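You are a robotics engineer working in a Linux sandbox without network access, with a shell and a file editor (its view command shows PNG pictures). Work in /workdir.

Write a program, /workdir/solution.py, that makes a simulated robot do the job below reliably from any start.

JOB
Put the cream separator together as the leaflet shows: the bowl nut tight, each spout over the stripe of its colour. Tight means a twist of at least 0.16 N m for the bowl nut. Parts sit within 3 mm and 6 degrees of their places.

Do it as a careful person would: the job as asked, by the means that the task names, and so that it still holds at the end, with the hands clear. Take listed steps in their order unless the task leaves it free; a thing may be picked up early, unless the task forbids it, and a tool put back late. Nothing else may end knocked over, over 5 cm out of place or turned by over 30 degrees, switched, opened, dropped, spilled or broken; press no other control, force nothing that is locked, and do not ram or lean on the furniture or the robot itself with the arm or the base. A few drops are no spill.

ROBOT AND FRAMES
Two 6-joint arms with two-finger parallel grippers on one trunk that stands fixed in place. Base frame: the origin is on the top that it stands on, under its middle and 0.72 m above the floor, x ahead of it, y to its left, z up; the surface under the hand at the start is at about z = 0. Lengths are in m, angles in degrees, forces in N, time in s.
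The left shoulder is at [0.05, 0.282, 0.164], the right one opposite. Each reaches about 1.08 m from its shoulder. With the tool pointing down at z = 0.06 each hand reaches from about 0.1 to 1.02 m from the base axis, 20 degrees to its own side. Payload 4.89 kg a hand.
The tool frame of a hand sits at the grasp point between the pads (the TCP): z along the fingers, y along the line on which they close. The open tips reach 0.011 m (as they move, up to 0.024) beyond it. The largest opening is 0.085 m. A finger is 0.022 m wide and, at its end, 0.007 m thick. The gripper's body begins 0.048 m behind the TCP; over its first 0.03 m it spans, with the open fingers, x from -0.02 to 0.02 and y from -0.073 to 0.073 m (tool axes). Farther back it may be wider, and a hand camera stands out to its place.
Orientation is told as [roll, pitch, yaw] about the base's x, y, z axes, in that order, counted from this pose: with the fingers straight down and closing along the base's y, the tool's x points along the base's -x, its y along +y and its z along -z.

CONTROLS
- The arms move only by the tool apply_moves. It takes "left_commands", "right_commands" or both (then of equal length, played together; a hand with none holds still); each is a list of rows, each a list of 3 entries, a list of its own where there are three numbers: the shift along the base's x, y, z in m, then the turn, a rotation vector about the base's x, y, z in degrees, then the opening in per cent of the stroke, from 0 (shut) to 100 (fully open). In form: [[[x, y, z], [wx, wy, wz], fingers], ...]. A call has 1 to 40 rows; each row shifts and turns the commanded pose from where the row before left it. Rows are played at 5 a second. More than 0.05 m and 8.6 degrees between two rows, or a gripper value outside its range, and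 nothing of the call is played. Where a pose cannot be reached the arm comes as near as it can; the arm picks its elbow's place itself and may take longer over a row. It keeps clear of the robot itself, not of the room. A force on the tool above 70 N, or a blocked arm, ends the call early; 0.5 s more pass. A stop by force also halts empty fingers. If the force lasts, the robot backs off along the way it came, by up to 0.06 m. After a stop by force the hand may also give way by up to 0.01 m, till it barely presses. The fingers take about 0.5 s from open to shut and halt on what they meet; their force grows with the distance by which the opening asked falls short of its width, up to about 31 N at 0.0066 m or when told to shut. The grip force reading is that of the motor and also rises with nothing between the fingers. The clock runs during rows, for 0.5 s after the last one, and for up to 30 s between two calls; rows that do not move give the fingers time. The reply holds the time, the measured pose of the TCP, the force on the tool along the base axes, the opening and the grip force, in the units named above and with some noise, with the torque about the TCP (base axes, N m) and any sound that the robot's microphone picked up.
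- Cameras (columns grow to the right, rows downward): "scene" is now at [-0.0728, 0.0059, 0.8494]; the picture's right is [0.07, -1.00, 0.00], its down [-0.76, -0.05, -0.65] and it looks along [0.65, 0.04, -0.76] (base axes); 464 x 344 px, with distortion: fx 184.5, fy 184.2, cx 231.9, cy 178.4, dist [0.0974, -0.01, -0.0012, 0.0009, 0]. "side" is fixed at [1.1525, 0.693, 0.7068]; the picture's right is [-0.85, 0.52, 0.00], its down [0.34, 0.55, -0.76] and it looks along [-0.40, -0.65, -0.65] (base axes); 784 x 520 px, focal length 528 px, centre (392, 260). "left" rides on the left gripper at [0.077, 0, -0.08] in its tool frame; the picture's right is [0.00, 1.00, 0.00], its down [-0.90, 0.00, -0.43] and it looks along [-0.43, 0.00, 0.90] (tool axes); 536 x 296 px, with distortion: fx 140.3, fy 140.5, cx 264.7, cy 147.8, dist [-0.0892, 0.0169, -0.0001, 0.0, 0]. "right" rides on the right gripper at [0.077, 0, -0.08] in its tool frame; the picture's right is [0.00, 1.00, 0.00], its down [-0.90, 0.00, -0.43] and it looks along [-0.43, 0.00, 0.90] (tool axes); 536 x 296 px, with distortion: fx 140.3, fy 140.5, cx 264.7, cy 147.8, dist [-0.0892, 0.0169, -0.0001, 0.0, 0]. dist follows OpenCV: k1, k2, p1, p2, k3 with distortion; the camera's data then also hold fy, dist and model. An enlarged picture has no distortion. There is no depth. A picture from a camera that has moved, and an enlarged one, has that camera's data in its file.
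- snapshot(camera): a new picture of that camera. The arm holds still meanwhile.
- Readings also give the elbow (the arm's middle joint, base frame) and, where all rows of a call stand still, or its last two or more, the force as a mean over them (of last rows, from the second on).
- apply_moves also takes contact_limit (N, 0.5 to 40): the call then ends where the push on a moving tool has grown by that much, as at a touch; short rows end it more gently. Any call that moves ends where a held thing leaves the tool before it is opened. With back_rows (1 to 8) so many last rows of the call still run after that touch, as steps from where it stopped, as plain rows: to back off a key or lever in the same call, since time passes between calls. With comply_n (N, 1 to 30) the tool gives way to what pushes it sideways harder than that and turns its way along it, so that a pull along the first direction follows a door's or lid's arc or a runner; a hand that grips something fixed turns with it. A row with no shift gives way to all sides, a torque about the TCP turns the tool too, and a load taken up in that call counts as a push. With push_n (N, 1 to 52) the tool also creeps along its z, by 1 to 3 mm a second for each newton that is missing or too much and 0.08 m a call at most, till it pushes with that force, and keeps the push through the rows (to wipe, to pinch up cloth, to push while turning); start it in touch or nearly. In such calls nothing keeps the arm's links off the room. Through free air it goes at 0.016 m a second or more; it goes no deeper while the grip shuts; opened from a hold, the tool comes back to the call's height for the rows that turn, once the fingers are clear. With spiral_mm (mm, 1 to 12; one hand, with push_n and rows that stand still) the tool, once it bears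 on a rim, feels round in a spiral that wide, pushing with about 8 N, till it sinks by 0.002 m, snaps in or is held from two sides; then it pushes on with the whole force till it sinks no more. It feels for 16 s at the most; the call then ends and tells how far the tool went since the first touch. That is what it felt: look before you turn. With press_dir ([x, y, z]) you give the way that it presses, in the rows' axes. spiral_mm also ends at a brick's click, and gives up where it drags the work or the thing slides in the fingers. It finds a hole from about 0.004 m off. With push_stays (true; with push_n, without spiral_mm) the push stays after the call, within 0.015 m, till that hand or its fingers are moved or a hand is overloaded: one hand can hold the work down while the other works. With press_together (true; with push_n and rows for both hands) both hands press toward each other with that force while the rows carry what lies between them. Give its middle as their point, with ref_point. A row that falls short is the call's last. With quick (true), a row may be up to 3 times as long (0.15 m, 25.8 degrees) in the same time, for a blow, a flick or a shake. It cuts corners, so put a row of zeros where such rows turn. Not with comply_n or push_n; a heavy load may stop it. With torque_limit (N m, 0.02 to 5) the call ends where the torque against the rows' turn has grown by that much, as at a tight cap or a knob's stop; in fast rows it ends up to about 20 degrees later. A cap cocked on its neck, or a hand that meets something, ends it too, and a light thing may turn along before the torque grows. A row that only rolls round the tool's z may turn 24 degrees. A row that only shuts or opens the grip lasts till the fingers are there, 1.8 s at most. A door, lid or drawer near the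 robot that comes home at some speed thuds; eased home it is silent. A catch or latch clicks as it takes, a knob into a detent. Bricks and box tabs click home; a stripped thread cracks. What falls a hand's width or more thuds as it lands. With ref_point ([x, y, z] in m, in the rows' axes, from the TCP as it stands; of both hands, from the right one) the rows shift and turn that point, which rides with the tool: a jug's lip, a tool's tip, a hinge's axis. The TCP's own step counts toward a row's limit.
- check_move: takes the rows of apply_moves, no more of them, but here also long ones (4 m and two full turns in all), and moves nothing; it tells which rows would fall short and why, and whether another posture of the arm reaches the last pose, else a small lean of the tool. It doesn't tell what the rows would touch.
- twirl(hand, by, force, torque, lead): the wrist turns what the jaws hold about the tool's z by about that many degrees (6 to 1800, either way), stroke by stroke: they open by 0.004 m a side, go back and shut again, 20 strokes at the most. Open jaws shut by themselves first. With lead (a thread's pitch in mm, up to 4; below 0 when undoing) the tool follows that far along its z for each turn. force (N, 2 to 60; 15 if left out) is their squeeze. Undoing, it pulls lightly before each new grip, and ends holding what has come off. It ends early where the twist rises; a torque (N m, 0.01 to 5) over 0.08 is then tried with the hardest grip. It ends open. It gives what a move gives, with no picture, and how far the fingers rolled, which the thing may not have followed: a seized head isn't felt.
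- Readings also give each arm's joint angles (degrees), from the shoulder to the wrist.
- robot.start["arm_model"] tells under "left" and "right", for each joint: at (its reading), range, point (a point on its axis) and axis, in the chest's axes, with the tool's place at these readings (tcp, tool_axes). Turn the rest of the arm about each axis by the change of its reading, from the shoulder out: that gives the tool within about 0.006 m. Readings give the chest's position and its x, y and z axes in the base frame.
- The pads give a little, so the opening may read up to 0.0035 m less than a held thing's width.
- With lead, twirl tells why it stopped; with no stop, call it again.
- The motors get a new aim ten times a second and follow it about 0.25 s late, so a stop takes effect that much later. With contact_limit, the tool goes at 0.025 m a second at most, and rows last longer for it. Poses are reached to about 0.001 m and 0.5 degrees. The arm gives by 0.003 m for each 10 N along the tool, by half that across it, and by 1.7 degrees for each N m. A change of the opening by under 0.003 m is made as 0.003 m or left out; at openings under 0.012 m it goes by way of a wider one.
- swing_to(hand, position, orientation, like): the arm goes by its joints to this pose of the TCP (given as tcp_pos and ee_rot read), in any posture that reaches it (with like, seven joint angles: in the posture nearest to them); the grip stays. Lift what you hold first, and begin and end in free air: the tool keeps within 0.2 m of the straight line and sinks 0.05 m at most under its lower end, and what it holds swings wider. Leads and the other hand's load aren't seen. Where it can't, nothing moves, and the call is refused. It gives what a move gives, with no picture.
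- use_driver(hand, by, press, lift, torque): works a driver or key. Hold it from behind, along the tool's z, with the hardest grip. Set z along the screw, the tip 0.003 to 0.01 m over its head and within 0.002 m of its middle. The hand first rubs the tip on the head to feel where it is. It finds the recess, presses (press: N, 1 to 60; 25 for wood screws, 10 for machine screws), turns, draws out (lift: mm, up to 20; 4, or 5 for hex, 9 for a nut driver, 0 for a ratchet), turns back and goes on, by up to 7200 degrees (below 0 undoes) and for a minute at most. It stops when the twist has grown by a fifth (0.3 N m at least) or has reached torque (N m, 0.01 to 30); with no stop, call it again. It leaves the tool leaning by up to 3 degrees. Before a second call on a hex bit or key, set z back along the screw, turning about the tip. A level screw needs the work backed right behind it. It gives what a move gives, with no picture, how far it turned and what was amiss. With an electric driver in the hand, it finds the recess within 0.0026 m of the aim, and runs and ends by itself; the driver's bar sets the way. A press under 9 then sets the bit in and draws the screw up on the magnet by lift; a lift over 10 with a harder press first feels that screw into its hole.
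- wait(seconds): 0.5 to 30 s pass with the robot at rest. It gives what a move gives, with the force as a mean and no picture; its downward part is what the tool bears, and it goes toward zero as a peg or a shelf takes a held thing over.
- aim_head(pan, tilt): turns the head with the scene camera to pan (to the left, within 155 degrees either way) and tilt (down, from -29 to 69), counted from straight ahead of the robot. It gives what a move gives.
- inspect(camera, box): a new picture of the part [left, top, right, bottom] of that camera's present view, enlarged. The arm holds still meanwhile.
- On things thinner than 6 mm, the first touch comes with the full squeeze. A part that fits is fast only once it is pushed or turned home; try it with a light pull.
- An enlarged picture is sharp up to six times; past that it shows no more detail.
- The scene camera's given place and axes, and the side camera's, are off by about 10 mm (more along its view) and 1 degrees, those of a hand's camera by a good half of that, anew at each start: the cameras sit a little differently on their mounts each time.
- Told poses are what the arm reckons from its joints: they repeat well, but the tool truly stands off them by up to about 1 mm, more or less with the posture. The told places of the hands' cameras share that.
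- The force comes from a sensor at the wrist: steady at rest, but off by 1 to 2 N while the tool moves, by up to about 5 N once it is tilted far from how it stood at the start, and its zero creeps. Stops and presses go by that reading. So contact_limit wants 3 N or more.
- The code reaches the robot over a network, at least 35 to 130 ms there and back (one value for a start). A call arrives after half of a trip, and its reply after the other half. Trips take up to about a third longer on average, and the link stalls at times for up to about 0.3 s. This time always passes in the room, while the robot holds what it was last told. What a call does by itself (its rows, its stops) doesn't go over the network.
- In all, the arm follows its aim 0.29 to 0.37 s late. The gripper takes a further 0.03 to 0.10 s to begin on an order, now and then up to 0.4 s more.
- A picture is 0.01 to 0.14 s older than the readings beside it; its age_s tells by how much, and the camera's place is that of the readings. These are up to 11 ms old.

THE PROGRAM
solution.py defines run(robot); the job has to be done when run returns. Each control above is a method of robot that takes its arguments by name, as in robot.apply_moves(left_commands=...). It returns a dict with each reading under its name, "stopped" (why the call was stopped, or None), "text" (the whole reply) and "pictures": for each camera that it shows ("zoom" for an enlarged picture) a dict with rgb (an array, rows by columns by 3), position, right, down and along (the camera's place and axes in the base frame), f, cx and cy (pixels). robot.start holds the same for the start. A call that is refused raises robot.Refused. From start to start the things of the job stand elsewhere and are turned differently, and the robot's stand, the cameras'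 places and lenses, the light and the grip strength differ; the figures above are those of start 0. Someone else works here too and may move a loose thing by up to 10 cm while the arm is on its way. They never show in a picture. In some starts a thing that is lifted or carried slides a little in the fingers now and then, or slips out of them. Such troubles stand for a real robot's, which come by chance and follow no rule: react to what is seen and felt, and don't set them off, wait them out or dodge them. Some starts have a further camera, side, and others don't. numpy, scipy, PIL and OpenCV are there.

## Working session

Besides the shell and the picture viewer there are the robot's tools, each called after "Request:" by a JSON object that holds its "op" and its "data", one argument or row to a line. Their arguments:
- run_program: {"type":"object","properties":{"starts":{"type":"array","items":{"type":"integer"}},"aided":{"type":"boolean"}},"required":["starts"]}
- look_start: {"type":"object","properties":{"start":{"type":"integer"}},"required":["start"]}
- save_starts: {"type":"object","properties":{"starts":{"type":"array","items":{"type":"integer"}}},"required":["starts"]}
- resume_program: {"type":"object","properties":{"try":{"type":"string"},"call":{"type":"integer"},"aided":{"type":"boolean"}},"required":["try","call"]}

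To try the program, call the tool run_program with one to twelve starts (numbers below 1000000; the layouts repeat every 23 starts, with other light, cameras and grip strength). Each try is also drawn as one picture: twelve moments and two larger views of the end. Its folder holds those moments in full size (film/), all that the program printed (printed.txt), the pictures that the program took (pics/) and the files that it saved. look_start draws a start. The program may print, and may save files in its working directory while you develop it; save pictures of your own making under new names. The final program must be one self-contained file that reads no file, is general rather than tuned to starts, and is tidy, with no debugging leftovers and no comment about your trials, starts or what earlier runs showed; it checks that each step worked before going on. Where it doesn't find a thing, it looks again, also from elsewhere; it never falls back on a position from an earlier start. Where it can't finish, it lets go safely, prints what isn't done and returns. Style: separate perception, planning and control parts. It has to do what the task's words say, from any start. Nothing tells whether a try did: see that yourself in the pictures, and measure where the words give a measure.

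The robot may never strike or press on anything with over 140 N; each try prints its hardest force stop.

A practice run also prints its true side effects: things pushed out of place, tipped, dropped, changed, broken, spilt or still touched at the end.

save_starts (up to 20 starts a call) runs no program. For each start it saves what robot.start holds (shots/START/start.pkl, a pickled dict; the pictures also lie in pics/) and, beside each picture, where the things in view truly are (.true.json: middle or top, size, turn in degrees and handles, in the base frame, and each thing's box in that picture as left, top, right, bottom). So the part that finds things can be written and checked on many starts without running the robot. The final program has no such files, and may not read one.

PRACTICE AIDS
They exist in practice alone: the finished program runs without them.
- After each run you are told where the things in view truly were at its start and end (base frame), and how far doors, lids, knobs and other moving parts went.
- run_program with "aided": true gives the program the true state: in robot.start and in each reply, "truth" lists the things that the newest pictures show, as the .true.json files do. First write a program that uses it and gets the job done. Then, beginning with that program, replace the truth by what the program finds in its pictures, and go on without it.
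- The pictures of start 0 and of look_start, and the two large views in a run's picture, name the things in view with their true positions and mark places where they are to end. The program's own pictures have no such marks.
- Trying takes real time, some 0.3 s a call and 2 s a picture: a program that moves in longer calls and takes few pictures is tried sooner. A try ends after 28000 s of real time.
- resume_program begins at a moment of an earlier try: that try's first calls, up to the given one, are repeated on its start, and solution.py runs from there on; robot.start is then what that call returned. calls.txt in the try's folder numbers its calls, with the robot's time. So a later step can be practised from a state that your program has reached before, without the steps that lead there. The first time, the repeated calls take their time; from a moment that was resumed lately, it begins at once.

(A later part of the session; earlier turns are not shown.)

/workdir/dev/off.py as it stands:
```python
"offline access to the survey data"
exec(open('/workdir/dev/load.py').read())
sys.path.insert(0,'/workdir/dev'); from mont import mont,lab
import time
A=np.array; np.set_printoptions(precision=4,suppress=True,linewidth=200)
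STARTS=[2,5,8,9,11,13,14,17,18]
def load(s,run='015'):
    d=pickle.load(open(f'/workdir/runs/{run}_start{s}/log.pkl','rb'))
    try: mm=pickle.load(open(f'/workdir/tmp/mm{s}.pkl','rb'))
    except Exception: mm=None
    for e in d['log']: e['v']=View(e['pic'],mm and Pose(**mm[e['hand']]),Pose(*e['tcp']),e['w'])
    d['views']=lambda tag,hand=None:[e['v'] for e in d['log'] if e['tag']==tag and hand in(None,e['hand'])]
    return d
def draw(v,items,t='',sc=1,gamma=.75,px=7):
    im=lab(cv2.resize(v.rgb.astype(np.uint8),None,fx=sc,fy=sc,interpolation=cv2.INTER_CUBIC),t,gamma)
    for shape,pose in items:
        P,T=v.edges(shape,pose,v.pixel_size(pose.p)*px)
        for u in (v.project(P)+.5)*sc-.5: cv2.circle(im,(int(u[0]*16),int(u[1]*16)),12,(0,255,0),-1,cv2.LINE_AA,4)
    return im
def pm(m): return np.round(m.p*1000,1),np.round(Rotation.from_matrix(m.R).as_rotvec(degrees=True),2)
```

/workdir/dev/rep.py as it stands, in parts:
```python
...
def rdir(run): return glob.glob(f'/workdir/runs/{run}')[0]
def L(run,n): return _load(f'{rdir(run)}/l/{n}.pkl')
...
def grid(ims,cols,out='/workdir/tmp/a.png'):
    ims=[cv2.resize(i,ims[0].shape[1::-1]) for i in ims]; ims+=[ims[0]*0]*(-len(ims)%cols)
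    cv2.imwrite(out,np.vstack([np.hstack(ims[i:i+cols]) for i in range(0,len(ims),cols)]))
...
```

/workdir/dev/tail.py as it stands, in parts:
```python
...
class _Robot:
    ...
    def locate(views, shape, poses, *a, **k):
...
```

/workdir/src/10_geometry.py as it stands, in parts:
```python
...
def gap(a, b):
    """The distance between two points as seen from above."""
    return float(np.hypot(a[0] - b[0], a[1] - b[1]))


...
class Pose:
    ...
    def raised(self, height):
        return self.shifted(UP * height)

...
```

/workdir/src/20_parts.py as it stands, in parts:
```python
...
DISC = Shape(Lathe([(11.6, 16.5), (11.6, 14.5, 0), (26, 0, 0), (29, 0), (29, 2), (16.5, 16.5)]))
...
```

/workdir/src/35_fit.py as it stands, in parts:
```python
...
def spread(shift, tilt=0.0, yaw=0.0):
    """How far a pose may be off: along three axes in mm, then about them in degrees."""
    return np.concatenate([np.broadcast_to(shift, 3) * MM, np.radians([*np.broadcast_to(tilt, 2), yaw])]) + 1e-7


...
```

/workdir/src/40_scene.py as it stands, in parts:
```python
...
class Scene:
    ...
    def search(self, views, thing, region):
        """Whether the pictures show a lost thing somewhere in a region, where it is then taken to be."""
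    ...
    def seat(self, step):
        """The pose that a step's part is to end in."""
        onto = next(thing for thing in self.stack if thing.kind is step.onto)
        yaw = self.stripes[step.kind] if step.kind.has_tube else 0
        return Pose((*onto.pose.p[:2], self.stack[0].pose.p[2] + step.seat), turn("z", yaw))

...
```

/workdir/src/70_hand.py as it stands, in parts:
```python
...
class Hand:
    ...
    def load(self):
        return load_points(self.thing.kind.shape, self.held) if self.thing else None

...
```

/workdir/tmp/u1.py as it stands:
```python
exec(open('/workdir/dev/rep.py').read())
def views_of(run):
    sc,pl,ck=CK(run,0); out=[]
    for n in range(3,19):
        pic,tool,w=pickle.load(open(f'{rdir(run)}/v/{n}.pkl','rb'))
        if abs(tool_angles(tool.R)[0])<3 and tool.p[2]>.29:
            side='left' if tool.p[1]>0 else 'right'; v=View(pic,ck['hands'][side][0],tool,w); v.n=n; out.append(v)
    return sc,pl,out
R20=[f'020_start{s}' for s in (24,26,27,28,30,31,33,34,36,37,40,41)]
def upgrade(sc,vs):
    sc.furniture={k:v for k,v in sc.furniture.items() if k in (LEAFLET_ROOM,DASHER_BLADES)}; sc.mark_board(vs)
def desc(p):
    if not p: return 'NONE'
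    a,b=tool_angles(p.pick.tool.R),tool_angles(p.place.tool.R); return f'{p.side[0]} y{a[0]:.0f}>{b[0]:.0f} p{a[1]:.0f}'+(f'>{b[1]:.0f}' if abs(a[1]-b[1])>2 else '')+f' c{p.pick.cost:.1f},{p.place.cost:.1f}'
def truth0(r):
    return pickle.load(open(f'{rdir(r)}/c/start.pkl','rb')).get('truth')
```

View /workdir/tmp/a.png

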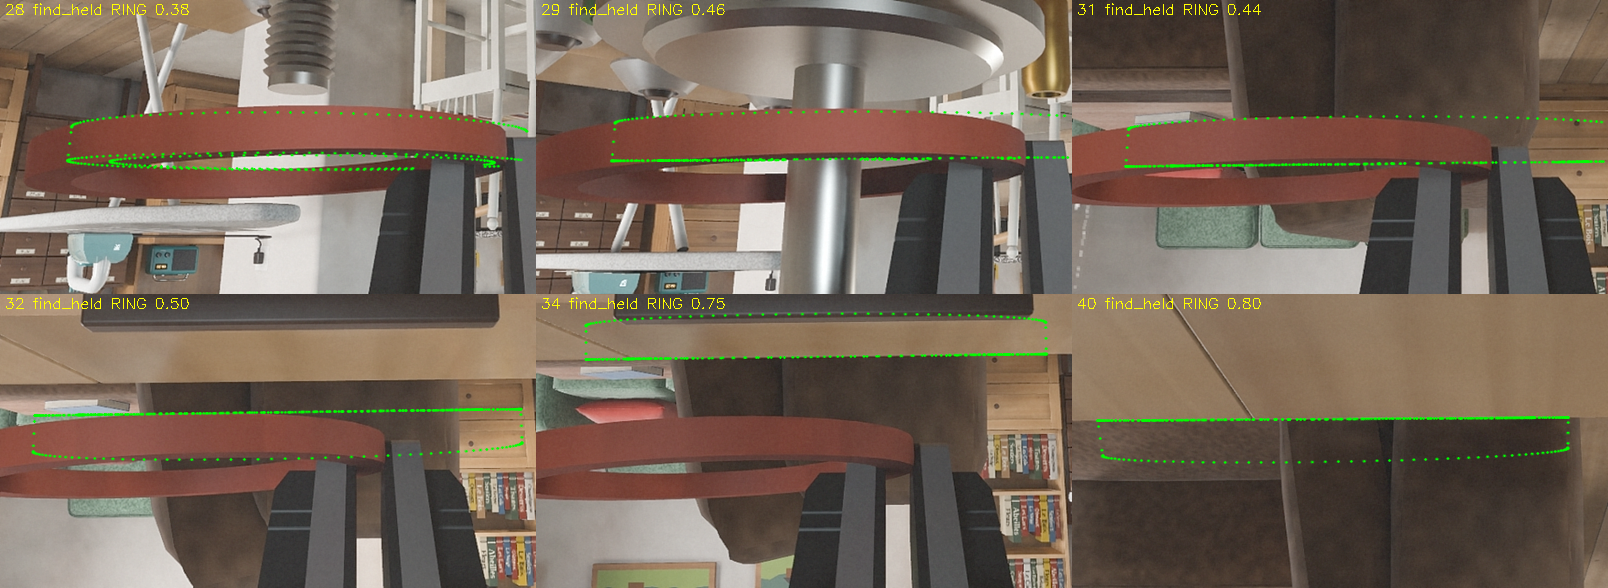

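```bash
cd /workdir; grep -n -B8 -A32 "slipped out" runs/023_start56/dev.txt | grep -v "confirm" | cut -c1-200
```

```text
318- 258  484.6     r 19c (833.0,-478.0,62.3) [-60.3  30.2  -0.3] w69.6 F[-2.2, -1.3, 1.9] Mz0.17 
320- 260  487.1     r 9c (832.7,-478.0,34.5) [-59.9  29.8   0.1] w69.6 F[-1.5, -1.6, 1.8] Mz0.13 
321- 261  488.2     r 1 (832.4,-478.8,34.4) [-59.9  29.8   0.1] w57.9 F[-2.0, -1.2, 2.2] Mz0.15 
322- 262  490.2     r 7 (832.8,-478.3,141.2) [-59.9  29.8   0.1] w57.9 F[-1.6, -1.0, 0.9] Mz0.08 
323- 263  493.0     r 14 (720.8,-114.5,237.0) [-59.9  30.3   0.3] w45.6 F[-1.3, -1.5, 1.7] Mz0.11 STOP stopped in row 10 (right hand): the held thing left the tool; the commanded pose is now the measu
324: 263  493.0 !!!! it slipped out of the fingers
325- 263  493.0 fitting cone disc right [135. -50.  -0.]>[105. -50.   0.] from (921.3,-483.4,22.7) drop 0.010 c2.0,0.2 [3.6s]
326- 264  497.9     r 3 (720.7,-114.2,276.7) [-59.9  30.3   0.3] w45.6 F[-2.0, -1.1, 1.6] Mz0.12 
327- 265  498.9     r 1 (720.7,-114.2,276.6) [-59.9  30.3   0.3] w69.6 F[-1.7, -0.9, 1.7] Mz0.1 
328- 266  505.1     r 28 (914.6,-478.6,141.9) [134.9 -49.9   0.2] w69.6 F[-2.3, -2.2, 2.0] Mz0.28 
330- 269  509.7     r 19c (914.9,-479.5,63.7) [ 1.352e+02 -5.030e+01 -1.000e-01] w69.6 F[-2.4, -2.1, 2.9] Mz0.31 
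332- 271  511.8     r 7c (915.7,-478.7,35.2) [ 1.353e+02 -4.990e+01  1.000e-01] w69.6 F[-2.2, -2.0, 2.0] Mz0.27 
333- 272  512.9     r 1 (915.6,-478.7,35.4) [ 1.352e+02 -4.980e+01  1.000e-01] w56.1 F[-1.9, -1.9, 3.2] Mz0.28 
334- 273  514.9     r 7 (915.5,-478.6,141.4) [ 1.352e+02 -4.980e+01  1.000e-01] w56.1 F[-3.0, -1.9, 2.0] Mz0.32 
335- 274  518.8     r 15 (718.8,-101.6,271.6) [ 1.049e+02 -4.980e+01 -1.000e-01] w56.1 F[-3.6, -3.3, 1.8] Mz0.41 
336- 275  518.8   L126 find_held DISC s0.65 n302 d(0.5,-0.2,0.6) a1.6 tilt1.6 | true(-0.3,-0.3,1.0) tilt 2
337- 276  523.0     r 17c (718.6,-100.8,201.2) [105.6 -49.2   1.6] w56.1 F[-3.8, -3.7, 2.4] Mz0.46 
338- 277  523.0   L127 find_held DISC s0.73 n114 d(0.3,0.3,0.2) a0.8 tilt0.8 | true(-0.1,-0.4,0.3) tilt 0
339- 278  523.0   L128 sight_stack STACK s0.65 n357 d(0.3,-0.8,-0.5) a0.0 tilt0.0
340- 279  526.9     r 14c (718.7,-101.9,150.8) [105.9 -49.5   2.3] w56.1 F[-3.7, -4.1, 1.7] Mz0.45 
341- 280  528.0     r 1 (718.7,-101.9,150.8) [105.9 -49.5   2.3] w69.9 F[-4.1, -4.3, 2.4] Mz0.49 
342- 281  530.2     r 8 (718.4,-101.5,271.2) [105.9 -49.5   2.3] w69.9 F[-3.4, -4.2, 2.0] Mz0.4 
343- 282  530.2   L129 take_seat DISC s0.92 n107 d(-1.0,0.1,0.6) a0.5 tilt0.5 | true(-0.4,-0.7,-0.7) tilt 0
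344- 282  530.2 ==== 10 fitting the cone disc
345- 283  531.3     r 1 (718.5,-101.5,271.1) [105.9 -49.5   2.3] w85.2 F[-3.4, -4.1, 1.7] Mz0.4 
346- 284  533.6     r 8 (718.5,-90.2,272.9) [104.7  -0.2   0.2] w85.2 F[-0.6, 0.5, -0.2] Mz-0.01 
347- 285  533.6   L130 take_seat DISC s0.51 n326 d(-0.0,-0.8,-0.7) a1.2 tilt1.2 | true(-1.3,0.2,-2.6) tilt 0
348- 285  533.6 ==== 11 fitting the green top cone
349- 285  533.6 fitting green top cone right [ 0. -0.  0.]>[ 0. -0.  0.] from (752.1,-304.1,20.6) drop 0.000 c0.0,0.0 [0.7s]
350- 286  535.4     r 1 (718.5,-90.2,272.7) [104.7  -0.2   0.2] w45.3 F[-0.4, 0.3, -0.2] Mz-0.01 
351- 287  539.1     r 15 (751.8,-304.1,158.8) [ 0. -0.  0.] w45.3 F[0.1, 0.8, 0.1] Mz0.0 
354- 290  543.3     r 17c (752.0,-304.6,83.9) [ 0.1  0.  -0.1] w45.3 F[-0.4, 0.7, 0.1] Mz0.01 
356- 292  545.2     r 6c (751.8,-304.6,63.4) [ 0.1  0.  -0.1] w45.3 F[0.0, 0.5, 0.6] Mz0.01 
```

```bash
cd /workdir; cat > tmp/u6.py <<'EOF'
exec(open('/workdir/tmp/u1.py').read())
import re
for r in ['023_start56','023_start63','023_start39']:
    o=[]
    for l in open(rdir(r)+'/dev.txt'):
        m=re.search(r'L(\d+) take_seat DISC',l)
        if not m: continue
        who,views,shape,poses,a,k,f=L(r,int(m[1])); others=a[2]; seat=poses[0].raised(-.007)
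        top=[x for x in others if x[0] is DISC and gap(x[1].p,seat.p)<.01]
        def sup(pose,oth): return locate(views,DISC,[pose],(.002,.002,0),spread((1.2,1.2,.3)),oth).support
        s=f'L{m[1]} free {f.support:.2f} here {sup(seat,others):.2f}'
        if top: s+=f' below {sup(top[-1][1],[x for x in others if x is not top[-1]]):.2f}'
        s+=f' above {sup(seat.raised(.00315),others+[(DISC,seat)]):.2f}'
        o.append(s)
    print(r,*o,sep='\n   ')
EOF
python3 tmp/u6.py; python3 dev/rep.py 023_start56 129 130
```

```text
023_start56
   L70 free 0.78 here 0.78 above 0.77
   L81 free 0.66 here 0.65 below 0.60 above 0.54
   L92 free 0.71 here 0.70 below 0.67 above 0.50
   L103 free 0.72 here 0.75 below 0.73 above 0.40
   L111 free 0.77 here 0.64 below 0.66 above 0.49
   L120 free 0.76 here 0.75 below 0.71 above 0.38
   L129 free 0.92 here 0.91 below 0.85 above 0.89
   L130 free 0.51 here 0.47 below 0.65 above 0.38
023_start63
   L48 free 0.81 here 0.80 above 0.70
   L59 free 0.62 here 0.59 below 0.73 above 0.57
   L72 free 0.61 here 0.57 below 0.75 above 0.54
   L85 free 0.68 here 0.67 below 0.63 above 0.55
   L93 free 0.74 here 0.74 below 0.74 above 0.53
   L103 free 0.69 here 0.70 below 0.80 above 0.41
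   L110 free 0.86 here 0.54 below 0.81 above 0.42
   L116 free 0.85 here 0.81 below 0.79 above 0.42
023_start39
   L48 free 0.79 here 0.78 above 0.47
   L58 free 0.77 here 0.78 below 0.76 above 0.33
   L70 free 0.67 here 0.60 below 0.78 above 0.56
   L82 free 0.71 here 0.80 below 0.76 above 0.48
   L90 free 0.80 here 0.79 below 0.74 above 0.24
   L100 free 0.82 here 0.82 below 0.79 above 0.61
   L107 free 0.76 here 0.75 below 0.70 above 0.49
   L113 free 0.86 here 0.84 below 0.82 above 0.54
```

View /workdir/tmp/a.png

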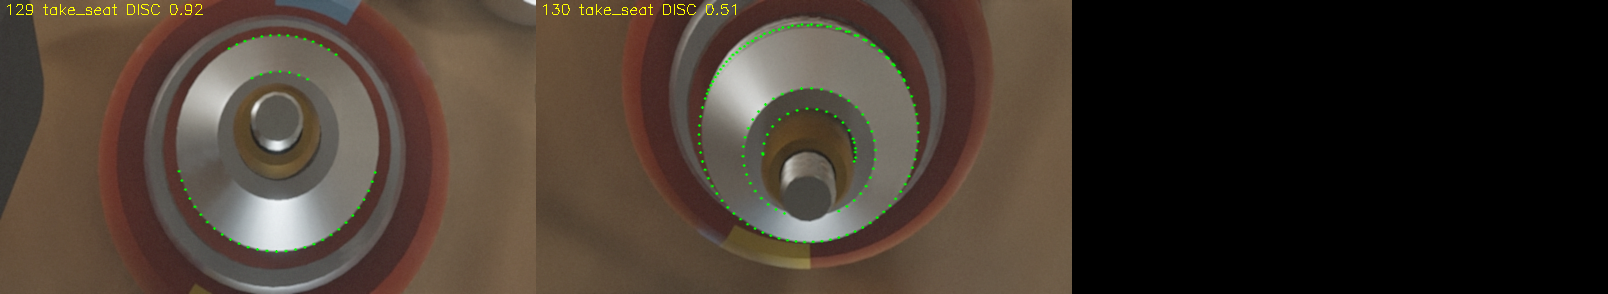

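```bash
cd /workdir; python3 dev/sum.py '023_start56' 'float' | cut -c1-900; grep -n "take_seat \(CHAMBER\|FLOAT\)" runs/023_start56/dev.txt | cut -c1-150;  sed -n '/==== 19 /,$p' runs/023_start60/dev.txt | cut -c1-170 | grep -v "confirm" | head -50
```

```text
## 023_start56
16 float chamb  80s r -15/-20>-15 H.70(0.3,-0.4,1.8)a2.1 H.71(-0.1,-0.0,-0.3)a0.1 S.61(0.4,-0.5,-0.0) ^ H.69(-0.2,-0.1,0.4)a0.2 H.70(0.2,-0.2,-0.6)a0.1 S.53(-1.0,1.1,1.2) ^ H.71(0.3,0.1,0.3)a0.2 H.70(-0.3,0.2,0.1)a0.1 S.58(1.1,-1.3,0.0) ^ H.70(0.2,-0.2,-0.3)a0.1 H.71(-0.3,0.1,0.8)a0.1 S.39(1.9,-0.8,-0.1) ^ H.71(0.0,-0.1,-0.1)a0.2 H.72(0.2,0.3,-0.1)a0.1 S.56(-2.0,0.9,-0.3) H.71(-0.2,0.2,-0.3)a0.1 S.49(0.1,0.3,0.4) ^ =L189 .71(0.8,-2.0,-0.8)t0.2 =L190 .71(0.9,-1.8,-0.6)t0.2 =L191 .70(1.1,-1.7,-0.8)t0.1 ! it does not sit right H.70(-1.1,1.6,0.3)a1.0 H.71(-0.4,-0.1,-0.4)a0.1 S.57(-0.3,0.6,-0.2) ^ =L196 .70(-0.0,-0.2,-0.7)t0.3
17 float        67s r 30/0>30 H.48(0.9,0.2,-2.6)a0.1 H.82(-0.3,0.2,0.3)a0.4 S.71(0.6,-0.5,-1.2) =L202 .72(2.5,3.6,-1.6)t0.2 =L203 .34(1.2,1.8,3.8)t2.3 =L204 .65(2.5,3.6,-1.6)t0.1 ! it does not sit right H.63(-0.1,0.9,-0.6)a0.2 H.62(0.1,-0.0,0.5)a0.2 S.71(-0.5,-0.3,-1.0) ^ =L210 .80(0.1,0.5,-1.3)t0.2
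564: 475  849.5   L189 take_seat CHAMBER s0.71 n483 d(0.8,-2.0,-0.8) a0.2 tilt0.2
567: 478  852.7   L190 take_seat CHAMBER s0.71 n1159 d(0.9,-1.8,-0.6) a0.2 tilt0.2
569: 480  858.8   L191 take_seat CHAMBER s0.70 n1805 d(1.1,-1.7,-0.8) a0.1 tilt0.1
590: 497  881.8   L196 take_seat CHAMBER s0.70 n505 d(-0.0,-0.2,-0.7) a0.3 tilt0.3
612: 516  912.0   L202 take_seat FLOAT s0.72 n227 d(2.5,3.6,-1.6) a0.2 tilt0.2
615: 519  917.0   L203 take_seat FLOAT s0.34 n636 d(1.2,1.8,3.8) a2.3 tilt2.3
617: 521  923.2   L204 take_seat FLOAT s0.65 n851 d(2.5,3.6,-1.6) a0.1 tilt0.1
639: 540  948.8   L210 take_seat FLOAT s0.80 n301 d(0.1,0.5,-1.3) a0.2 tilt0.2
 476  896.8 ==== 19 fitting the stopper
 476  896.8 fitting stopper left [ 55. -31.  -0.]>[30. 45.  0.] from (549.6,-12.1,3.8) drop 0.000 c0.0,0.0 [0.9s]
 477  903.2     l 20 (592.8,49.4,160.2) [ 54.7 -30.5   0.1] w40.5 F[-0.6, 0.5, -0.6] Mz-0.02 
 480  909.1     l 22c (592.9,51.6,65.1) [ 53.6 -30.9  -0.2] w40.5 F[-0.6, 0.9, 0.3] Mz0.0 
 482  911.7     l 7c (593.1,50.6,39.4) [ 53.1 -30.9  -0.2] w40.5 F[-0.4, 0.4, 0.0] Mz-0.03 
 483  912.9     l 1 (593.2,50.6,39.6) [ 53.1 -31.2   0.2] w21.6 F[-0.8, 0.4, 0.1] Mz-0.01 
 484  915.2     l 8 (593.2,50.7,159.9) [ 53.1 -31.2   0.3] w21.6 F[-0.2, -0.2, -1.0] Mz-0.1 
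 485  921.1     l 22 (705.2,-117.9,358.1) [29.8 45.2 -0.1] w21.6 F[0.1, 0.1, 1.1] Mz0.06 
 486  921.1   L191 find_held STOPPER s0.74 n172 d(-0.1,-0.0,-0.3) a0.5 tilt0.7 | true(-0.4,-0.6,0.8) tilt 1
 487  923.3     l 6c (706.6,-118.0,346.9) [30.2 44.8  0.2] w21.6 F[0.2, 0.4, 0.8] Mz0.09 
 488  923.3   L192 find_held STOPPER s0.69 n172 d(-0.0,0.1,-0.3) a0.9 tilt0.9 | true(-0.9,-1.1,1.4) tilt 1
 489  923.3   L193 sight_stack STACK s0.61 n886 d(-0.1,-0.2,-0.8) a0.0 tilt0.0
 490  925.8     l 4c (704.4,-118.8,346.3) [29.6 45.4  0.4] w21.6 F[0.5, 0.4, 0.5] Mz0.08 
 491  925.8   L194 find_held STOPPER s0.68 n172 d(0.1,-0.4,1.0) a2.0 tilt1.7 | true(0.1,-0.5,0.7) tilt 2
 492  925.8   L195 sight_stack STACK s0.60 n904 d(-0.1,-0.3,-0.6) a0.0 tilt0.0
 493  928.2     l 4c (707.5,-118.0,346.8) [29.5 43.9  0.8] w21.6 F[0.5, -0.5, 0.1] Mz0.13 
 494  928.2   L196 find_held STOPPER s0.67 n172 d(0.1,0.3,-1.0) a2.4 tilt2.2 | true(-1.7,-1.0,1.7) tilt 0
 495  928.2   L197 sight_stack STACK s0.60 n888 d(-0.2,0.0,-0.5) a0.0 tilt0.0
 496  930.6     l 4c (703.8,-118.8,346.7) [30.  45.9  0.5] w21.6 F[0.8, -0.2, 1.0] Mz0.14 
 497  930.6   L198 find_held STOPPER s0.78 n172 d(-0.2,0.0,0.3) a1.6 tilt1.4 | true(-0.0,-1.3,0.9) tilt 2
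 498  930.6   L199 sight_stack STACK s0.56 n885 d(0.1,-0.1,-0.7) a0.0 tilt0.0
 499  933.0     l 4c (706.5,-118.8,346.9) [30.  44.7  0.2] w21.6 F[0.2, 0.4, 0.5] Mz0.04 
 499  933.0 !!!! it cannot be lined up with its place
 499  933.0 refuge stopper left [ 55. -31.  -0.]>[-180.  -40.    0.] from (549.6,-12.1,3.8) drop 0.000 c0.0,0.0 [0.2s]
 500  935.1     l 2 (706.6,-118.8,354.9) [30.  44.7  0.2] w21.6 F[0.5, 0.2, -0.1] Mz0.08 
 501  943.9     l 40 (621.8,10.7,143.5) [179.8 -40.2  -0.2] w21.6 F[0.5, 1.0, 0.7] Mz-0.02 
 502  944.9     l 1 (621.9,10.9,144.0) [179.9 -40.2  -0.2] w21.6 F[0.5, 0.8, 0.8] Mz-0.01 
 503  944.9   L200 find_held STOPPER s0.70 n171 d(-0.6,0.2,-0.2) a1.9 tilt86.6 | true(-0.5,0.1,2.2) tilt 84
 504  949.9     l 20c (623.3,11.0,62.2) [180.  -38.7   0.3] w21.6 F[0.4, 0.4, 0.8] Mz0.03 
 505  949.9   L201 find_held STOPPER s0.53 n172 d(-0.1,-0.2,-0.5) a0.4 tilt84.8 | true(-0.3,0.3,2.2) tilt 82
 506  952.4     l 7c (623.4,10.8,39.2) [-179.9  -39.2    0.3] w21.6 F[0.6, 0.7, 3.7] Mz0.05 
 507  953.6     l 1 (623.5,10.9,37.2) [179.9 -38.7  -0.3] w40.5 F[-0.2, 0.2, 1.0] Mz0.04 
 508  955.7     l 7 (623.4,10.8,144.1) [179.9 -38.7  -0.3] w40.5 F[-0.1, 0.2, 0.0] Mz0.02 
 508  955.7 fitting stopper left [ 0. 40.  0.]>[ 75. -45.   0.] from (702.5,10.5,15.2) drop 0.000 c0.0,0.0 [1.2s]
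 509  964.3     l 31 (622.6,9.5,142.8) [ 0.1 40.  -0.1] w40.5 F[-0.4, 0.3, 1.1] Mz0.03 
 512  969.8     l 20c (622.7,10.7,61.9) [ 0. 40.  0.] w40.5 F[0.1, 0.6, 0.5] Mz0.01 
 514  972.6     l 8c (621.8,11.5,39.0) [ 0.8 40.5  0.5] w40.5 F[-0.1, 0.2, 1.3] Mz0.05 
 515  973.8     l 1 (621.8,11.5,39.1) [ 0.8 40.5  0.5] w21.9 F[0.1, 0.5, 1.7] Mz0.03 
 516  976.0     l 7 (621.7,11.5,142.7) [ 0.8 40.5  0.5] w21.9 F[0.2, -0.2, -0.2] Mz0.08 
 517  983.3     l 29 (723.7,-93.6,358.3) [ 74.9 -45.1  -0.1] w21.6 F[-1.0, 0.1, -1.0] Mz0.02 
 518  983.3   L205 find_held STOPPER s0.80 n94 d(-0.1,-1.2,-1.4) a1.2 tilt1.3 | true(1.2,-0.7,0.7) tilt 2
 519  985.5     l 6c (725.4,-94.0,348.4) [ 75.8 -44.3   1.3] w21.6 F[-0.8, 0.2, -1.1] Mz0.0 
 520  985.5   L206 find_held STOPPER s0.75 n95 d(-0.2,-0.0,-0.2) a0.0 tilt0.2 | true(1.3,0.0,1.0) tilt 1
 521  985.5   L207 sight_stack STACK s0.80 n407 d(-0.3,0.1,-0.6) a0.0 tilt0.0
 522  988.9     l 8c (725.2,-94.2,319.4) [ 75.2 -44.2   0.8] w21.6 F[-0.6, -0.2, 0.1] Mz0.02 STOP
 523  990.1     l 1 (725.2,-94.2,319.3) [ 75.2 -44.2   0.8] w40.5 F[-0.5, -0.2, -0.9] Mz-0.01 
 524  991.5     l 3 (725.4,-94.3,358.3) [ 75.2 -44.2   0.8] w40.5 F[-0.6, 0.4, -0.9] Mz-0.01 
 525  991.5   L208 take_seat STOPPER s0.82 n123 d(0.6,0.0,-1.3) a0.8 tilt0.8 | true(0.9,-0.6,0.7) tilt 0
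 526  995.1     l 13 (449.4,319.4,430.5) [ 0.1 -0.3 -0. ] w40.5 F[-0.5, 0.1, 0.7] Mz-0.01 
```

```bash
cd /workdir; sed -n '/==== 14 /,$p' runs/023_start57/dev.txt | cut -c1-170 | grep -v "confirm [^S]" | head -40; echo; sed -n '596,613p' runs/023_start56/dev.txt | cut -c1-150 | grep -v "confirm [^F]"
```

```text
 407  761.9 ==== 14 fitting the blue spout
 407  761.9 fitting yellow spout left [ 60. -20.  -0.]>[ 60. -20.  -0.] from (902.0,195.9,9.9) drop 0.000 c0.0,0.0 [0.5s]
 407  761.9 fitting float chamber left [ 75. -20.  -0.]>[ 60. -20.   0.] from (909.3,65.7,9.2) drop 0.000 c0.0,0.0 [0.5s]
 407  761.9 fitting float left [-45.  28.   0.]>[-45.  28.  -0.] from (909.8,-52.7,7.9) drop 0.000 c0.0,0.0 [0.5s]
 407  761.9 fitting milk tank left [ 0. 10. -0.]>[-15.  10.   0.] from (709.7,294.1,8.9) drop 0.000 c0.0,0.0 [0.6s]
 407  761.9 fitting stopper NONE [2.6s]
 407  761.9 fitting stopper NONE [1.9s]
 407  761.9 fitting stopper NONE [2.3s]
 407  761.9 fitting stopper right [-90. -30.   0.]>[-45.  55.  -0.] from (631.9,-188.5,15.2) drop 0.000 c0.0,0.0 [1.4s]
 407  761.9 relay stopper left [-130.   -4.    0.]>[-90.   5.  -0.] from (587.5,48.1,16.7) drop 0.000 c0.1,0.0 [8.2s]
 408  776.0     l 2 (713.0,-108.2,215.2) [-11.8  75.    0.1] w85.2 F[-3.4, -4.0, -0.3] Mz0.73 
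 409  777.0     l 1 (713.0,-108.2,215.0) [-11.8  75.    0.1] w36.4 F[-3.8, -4.3, -0.6] Mz0.77 
 410  781.9     l 21 (541.4,-7.8,150.5) [-1.298e+02 -4.500e+00 -1.000e-01] w36.0 F[-0.5, -0.3, 0.6] Mz0.01 
 411  781.9   L164 confirm STOPPER s0.67 n208 d(0.0,0.0,-1.3) a0.2 tilt93.8 | true(-0.6,-1.0,0.7) tilt 94
 413  787.2     l 21c (540.8,-8.5,54.2) [-129.3   -3.7   -0.3] w36.0 F[0.0, 0.3, 0.3] Mz0.02 
 414  787.2   L166 confirm STOPPER s0.69 n214 d(0.0,0.0,-1.0) a0.1 tilt94.1 | true(-0.1,-0.8,0.6) tilt 94
 415  789.7     l 7c (541.1,-7.5,29.4) [-1.292e+02 -4.000e+00  1.000e-01] w36.0 F[-0.4, -0.2, 0.7] Mz0.01 
 416  790.7     l 1 (541.1,-7.5,29.5) [-1.297e+02 -4.000e+00  1.000e-01] w21.6 F[-0.9, -0.3, 1.3] Mz0.0 
 417  793.0     l 8 (540.4,-7.4,149.7) [-1.297e+02 -4.000e+00  1.000e-01] w21.6 F[-0.5, -0.4, -0.8] Mz-0.03 
 418  795.1     l 7 (632.7,-259.4,152.5) [-89.9   4.8   0. ] w21.6 F[-0.1, -0.7, -0.3] Mz-0.02 
 419  795.1   L167 find_held STOPPER s0.74 n161 d(-0.1,-2.7,-9.6) a7.3 tilt77.9 | true(-0.6,1.0,5.0) tilt 85
 420  800.4     l 22c (632.2,-260.2,61.0) [-89.9  -2.1   0.1] w21.6 F[-0.4, 0.1, 0.2] Mz-0.01 
 421  800.4   L168 find_held STOPPER s0.72 n160 d(-0.1,-0.4,-6.3) a5.6 tilt79.2 | true(-0.1,-0.2,7.3) tilt 92
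 421  800.4 !!!! it has slid too far in the fingers
 421  800.4 refuge stopper left [-130.   -4.    0.]>[-180.    5.   -0.] from (587.5,48.1,16.7) drop 0.000 c0.1,0.0 [0.2s]
 421  800.4 !!!! there is no free way to carry it
 421  800.4 refuge stopper left [-130.   -4.    0.]>[-180.    5.   -0.] from (587.5,48.1,16.7) drop 0.000 c0.1,0.0 [0.2s]
 421  800.4 !!!! there is no free way to carry it
 421  800.4 refuge stopper left [-130.   -4.    0.]>[-180.    5.   -0.] from (587.5,48.1,16.7) drop 0.000 c0.1,0.0 [0.2s]
 421  800.4 !!!! there is no free way to carry it
 421  800.4 refuge stopper left [-130.   -4.    0.]>[-180.    5.   -0.] from (587.5,48.1,16.7) drop 0.000 c0.1,0.0 [0.2s]
 421  800.4 !!!! there is no free way to carry it
 421  800.4 refuge stopper left [-130.   -4.    0.]>[-180.    5.   -0.] from (587.5,48.1,16.7) drop 0.000 c0.1,0.0 [0.2s]
 421  800.4 !!!! there is no free way to carry it
 421  800.4 refuge stopper left [-130.   -4.    0.]>[-180.    5.   -0.] from (587.5,48.1,16.7) drop 0.000 c0.1,0.0 [0.2s]
 421  800.4 !!!! there is no free way to carry it
 421  800.4 !!!! fitting the blue spout failed again and again
 421  800.4 refuge stopper left [-130.   -4.    0.]>[-180.    5.   -0.] from (587.5,48.1,16.7) drop 0.000 c0.1,0.0 [0.2s]
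 421  800.4 !!!! there is no free way to carry it

 499  887.5     l 1 (450.1,320.0,430.1) [-0.2  0.   0.1] w32.1 F[0.2, -0.4, -0.1] Mz0.0 
 500  891.5     l 16 (901.5,-46.3,159.8) [-45.   28.1  -0.1] w32.1 F[0.5, -0.8, 0.7] Mz0.03 
 501  891.5   L197 confirm FLOAT s0.62 n416 d(0.5,-0.1,-0.9) a0.0 tilt0.0
 503  896.3     l 20c (901.6,-46.4,66.6) [-45.1  27.8   0.3] w32.1 F[0.0, 0.1, 0.9] Mz0.02 
 504  896.3   L198 confirm FLOAT s0.62 n377 d(0.2,-0.1,0.2) a0.0 tilt0.0
 505  898.4     l 7c (903.0,-45.7,47.9) [-45.   28.1  -0.1] w32.1 F[0.8, -0.3, 0.7] Mz-0.01 
 506  899.5     l 1 (903.0,-45.7,49.4) [-45.   28.2  -0.1] w15.6 F[-0.3, -1.3, 2.9] Mz0.08 
 507  901.5     l 7 (902.4,-45.6,158.3) [-45.   28.1  -0.1] w15.6 F[0.1, -0.3, -0.5] Mz-0.01 
 508  904.5     l 11 (715.3,-103.0,284.7) [-44.8  27.8  -0.2] w15.6 F[0.8, -0.3, 0.5] Mz-0.01 
 509  904.5   L199 find_held FLOAT s0.48 n296 d(0.9,0.2,-2.6) a0.1 tilt0.3
 510  907.1     l 9c (714.6,-102.6,254.9) [-45.   28.2   0.1] w15.6 F[-0.3, -0.7, 0.3] Mz0.05 
 511  907.1   L200 find_held FLOAT s0.82 n153 d(-0.3,0.2,0.3) a0.4 tilt0.3
 512  907.1   L201 sight_stack STACK s0.71 n1317 d(0.6,-0.5,-1.2) a0.0 tilt0.0
 513  909.6     l 5c (714.2,-102.5,237.6) [-45.   28.6  -0.2] w15.6 F[0.7, -0.7, 3.0] Mz0.0 
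 514  910.6     l 1 (714.1,-102.5,235.9) [-44.9  28.6  -0.1] w32.4 F[0.4, -1.1, 2.9] Mz0.04 
 515  912.0     l 4 (714.0,-102.2,283.8) [-45.   28.6  -0.2] w32.4 F[-0.4, -0.6, 0.5] Mz0.03 
 516  912.0   L202 take_seat FLOAT s0.72 n227 d(2.5,3.6,-1.6) a0.2 tilt0.2
 517  913.4     l 1 (714.1,-102.2,283.7) [-45.   28.6  -0.2] w85.2 F[-0.4, -0.2, 0.6] Mz0.02 
```

```bash
cd /workdir; sed -n '/==== 14 /,$p' runs/023_start39/dev.txt | cut -c1-180 | grep -E "stopper|STOPPER|!!!!|====|search" | grep -v "fitting stopper.*\[0\.[0-9]s\]" | tail -62
```

```text
 348  660.0 ==== 14 fitting the blue spout
 366  700.4 fitting stopper NONE [2.1s]
 366  700.4 fitting stopper left [-178.  -30.    6.]>[-90.  55.  -0.] from (723.6,-120.0,15.2) drop 0.000 c1.4,0.0 [3.7s]
 366  700.4 relay stopper left [-100.   -5.    0.]>[ 0. -5.  0.] from (636.3,-118.0,14.8) drop 0.000 c1.3,0.0 [5.2s]
 370  715.9   L141 confirm STOPPER s0.57 n213 d(-0.0,0.0,-0.6) a0.2 tilt84.8 | true(-0.2,0.5,0.7) tilt 84
 373  721.7   L144 confirm STOPPER s0.58 n218 d(0.0,0.0,-0.3) a0.0 tilt85.0 | true(0.1,0.4,0.5) tilt 84
 378  731.2   L145 find_held STOPPER s0.72 n160 d(-0.6,-0.5,1.1) a0.6 tilt84.8 | true(0.7,-0.2,-0.5) tilt 84
 380  736.6   L146 find_held STOPPER s0.68 n158 d(0.1,0.2,0.0) a0.1 tilt84.9 | true(0.4,-0.0,-0.9) tilt 84
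 388  754.4   L150 confirm STOPPER s0.66 n58 d(0.0,0.2,-0.1) a0.3 tilt85.1 | true(0.1,-0.5,0.3) tilt 84
 402  779.4 ==== 15 fitting the yellow spout
 402  779.4 fitting stopper left [-178.  -30.    6.]>[-90.  55.  -0.] from (723.6,-120.0,15.2) drop 0.000 c1.4,0.0 [3.3s]
 413  807.7 !!!! it slipped out of the fingers
 419  822.4 fitting stopper left [-178.  -30.    6.]>[-90.  55.  -0.] from (723.6,-120.0,15.2) drop 0.000 c1.4,0.0 [3.3s]
 423  836.7 search L160 yellow spout False (771.3,-209.5,160.2) tilt 0 [4.8s]
 425  849.6 search L161 yellow spout True (836.5,-101.1,8.5) tilt 0 [5.2s]
 430  860.9   L165 confirm STOPPER s0.69 n60 d(0.0,-0.0,-0.1) a0.1 tilt85.1 | true(-1.9,0.4,0.4) tilt 84
 444  882.8 ==== 16 fitting the float chamber
 444  882.8 fitting stopper left [-178.  -30.    6.]>[-90.  55.  -0.] from (723.6,-120.0,15.2) drop 0.000 c1.4,0.0 [3.4s]
 463  919.2 ==== 17 fitting the float
 463  919.2 fitting stopper left [-178.  -30.    6.]>[-90.  55.  -0.] from (723.6,-120.0,15.2) drop 0.000 c1.4,0.0 [3.2s]
 482  953.9 ==== 18 fitting the milk tank
 482  953.9 fitting stopper left [-178.  -30.    6.]>[-90.  55.  -0.] from (723.6,-120.0,15.2) drop 0.000 c1.4,0.0 [3.3s]
 501  986.4 ==== 19 fitting the stopper
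 501  986.4 fitting stopper left [-178.  -30.    6.]>[-90.  55.  -0.] from (723.6,-120.0,15.2) drop 0.000 c1.4,0.0 [3.2s]
 505  999.9   L189 confirm STOPPER s0.55 n187 d(0.1,-0.1,-0.5) a0.9 tilt85.9 | true(-0.4,0.1,1.4) tilt 84
 506  999.9 !!!! it stands otherwise than it seemed to
 506  999.9 fitting stopper NONE [1.9s]
 506  999.9 relay stopper NONE [40.3s]
 506  999.9 !!!! no hand can take it from where it is
 511 1043.0 search L191 stopper True (724.4,-123.3,15.3) tilt 85 | true(-0.1,0.1,0.1) tilt 84 [5.8s]
 511 1043.0 fitting stopper NONE [2.1s]
 511 1043.0 fitting stopper left [-178.  -30.    6.]>[-90.  55.  -0.] from (723.6,-120.0,15.2) drop 0.000 c1.4,0.0 [3.2s]
 511 1043.0 relay stopper left [  3.  -5. -12.]>[  1.  -5. -12.] from (724.4,-123.3,15.3) drop 0.000 c0.2,0.2 [16.7s]
 514 1073.3   L192 confirm STOPPER s0.57 n212 d(-0.0,0.1,-0.4) a0.2 tilt84.9 | true(0.4,0.2,0.6) tilt 84
 517 1078.4   L194 confirm STOPPER s0.57 n217 d(-0.1,0.0,-0.1) a0.1 tilt84.9 | true(0.7,0.1,0.2) tilt 84
 522 1086.0   L195 find_held STOPPER s0.69 n160 d(-0.1,0.1,0.6) a0.4 tilt84.8 | true(0.0,0.1,-1.1) tilt 84
 524 1090.5   L196 find_held STOPPER s0.68 n160 d(-0.7,0.2,0.6) a0.2 tilt85.0 | true(0.5,-0.3,-1.6) tilt 84
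 527 1096.2 fitting stopper left [-178.  -30.    6.]>[-90.  55.  -0.] from (723.6,-120.0,15.2) drop 0.000 c1.4,0.0 [3.1s]
 530 1107.6   L197 confirm STOPPER s0.56 n189 d(0.1,-1.3,-0.2) a1.2 tilt85.7 | true(-0.4,-0.2,1.0) tilt 84
 531 1107.6 !!!! it stands otherwise than it seemed to
 531 1107.6 fitting stopper NONE [1.9s]
 531 1107.6 relay stopper NONE [40.1s]
 531 1107.6 !!!! no hand can take it from where it is
 536 1150.5 search L199 stopper True (584.8,-246.9,0.4) tilt 0 | true(99.2,121.9,-22.9) tilt 84 [5.6s]
 539 1163.3   L200 confirm STOPPER s0.19 n113 d(-7.9,6.2,-0.1) a0.0 tilt0.0 | true(107.1,115.7,-22.7) tilt 84
 539 1163.3 confirm stopper False [0.1s]
 539 1163.3 !!!! the stopper is not where it was
 544 1173.1 search L201 stopper True (724.4,-120.0,15.6) tilt 85 | true(0.9,-2.3,0.1) tilt 84 [5.8s]
 544 1173.1 fitting stopper left [-178.  -30.    6.]>[-90.  55.  -0.] from (723.6,-120.0,15.2) drop 0.000 c1.4,0.0 [3.2s]
 544 1173.1 relay stopper left [-175.  -20.    6.]>[-178.  -20.    6.] from (724.4,-120.0,15.6) drop 0.000 c0.0,0.0 [17.1s]
 548 1207.1   L202 confirm STOPPER s0.51 n193 d(0.0,0.0,-0.2) a0.4 tilt85.4 | true(-0.2,-0.4,0.7) tilt 84
 551 1215.2   L204 confirm STOPPER s0.54 n195 d(-0.0,-0.1,0.2) a1.1 tilt86.0 | true(-0.0,-0.7,0.7) tilt 84
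 556 1223.2   L205 find_held STOPPER s0.62 n159 d(1.0,-0.1,0.9) a0.6 tilt84.6 | true(-1.0,0.1,0.2) tilt 83
 558 1231.2   L206 find_held STOPPER s0.51 n161 d(-1.3,-0.3,-5.6) a4.0 tilt81.0 | true(0.0,0.1,3.0) tilt 84
 560 1233.0   L207 find_held STOPPER s0.51 n159 d(0.9,0.9,5.2) a4.0 tilt88.8 | true(-0.6,-0.5,0.3) tilt 88
 562 1234.7   L208 find_held STOPPER s0.56 n161 d(-1.4,-0.5,-6.3) a4.7 tilt80.5 | true(0.7,-0.7,3.5) tilt 84
 564 1236.5   L209 find_held STOPPER s0.53 n160 d(0.0,-0.6,-0.4) a1.0 tilt84.5 | true(0.2,-0.4,3.0) tilt 89
 567 1243.2 !!!! fitting the stopper failed again and again
```

```bash
cd /workdir; ls runs/023_start35 runs/023_start35/film; grep -E "take_stock|!!!!|search|calibrate" runs/023_start35/dev.txt | cut -c1-220; python3 - <<'EOF'
import cv2,glob,numpy as np
fs=sorted(glob.glob('/workdir/runs/023_start35/pics/000_*.png')); print(fs)
exec(open('/workdir/tmp/u1.py').read())
ims=[]
for n in range(1,10):
    pic,tool,w=pickle.load(open(f'/workdir/runs/023_start35/v/{n}.pkl','rb')); ims.append(lab(np.asarray(pic['rgb'])[...,:3].astype(np.uint8),str(n),.75))
grid(ims,3)
EOF
```

```text
runs/023_start35:
c
calls.txt
dev.txt
film
film.png
l
pics
printed.txt
solution.py
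v

runs/023_start35/film:
00_0s.png
01_12s.png
02_31s.png
03_43s.png
04_64s.png
05_79s.png
06_127s.png
07_143s.png
08_175s.png
09_199s.png
10_239s.png
11_265s.png
  40   63.9 calibrate left 5 views (-8.0,0.4,1.4) base (670.8,-110.7,10.0) [0.7s]
  51   85.3 calibrate right 5 views (0.5,3.5,5.7) base (671.6,-111.4,10.0) [0.7s]
  51   85.3 take_stock stripes [np.int64(269), np.int64(90)] missing ['bowl foot', 'rubber ring'] furniture (-368.3,-97.2,-10.0) (-53.6,-321.6,-11.0) stopper (546.4,112.3,19.0)85 [49.9s]
  75  146.9 !!!! the bowl foot is not where it was
  80  155.6 search L5 bowl foot False (485.1,-182.8,9.5) tilt 0 | true(128.9,-51.2,0.5) tilt 0 [0.7s]
  82  164.5 search L6 bowl foot False (485.1,-182.8,9.5) tilt 0 | true(128.9,-51.2,0.5) tilt 0 [1.2s]
 104  191.6 search L7 bowl foot False (485.1,-182.8,9.5) tilt 0 | true(128.9,-51.2,0.5) tilt 0 [4.0s]
 104  191.6 !!!! it is not in sight
 108  204.6 search L8 bowl foot False (485.1,-182.8,9.5) tilt 0 | true(128.9,-51.2,0.5) tilt 0 [0.8s]
 110  213.7 search L9 bowl foot False (485.1,-182.8,9.5) tilt 0 | true(128.9,-51.2,0.5) tilt 0 [1.2s]
 132  241.0 search L10 bowl foot True (464.5,-501.1,2.5) tilt 0 | true(149.5,267.1,7.5) tilt 0 [3.8s]
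 132  241.0 !!!! no hand can take it from where it is
 133  257.5 !!!! the left arm stopped short: out of reach
 134  258.4 !!!! the left arm stopped short: out of reach
 135  259.4 !!!! the left arm stopped short: out of reach
 136  260.3 !!!! the left arm stopped short: out of reach
 136  260.3 !!!! fitting the bowl foot failed again and again
['/workdir/runs/023_start35/pics/000_left.png', '/workdir/runs/023_start35/pics/000_right.png', '/workdir/runs/023_start35/pics/000_scene.png', '/workdir/runs/023_start35/pics/000_side.png']Traceback (most recent call last):
  File "<stdin>", line 6, in <module>
FileNotFoundError: [Errno 2] No such file or directory: '/workdir/runs/023_start35/v/1.pkl'
```

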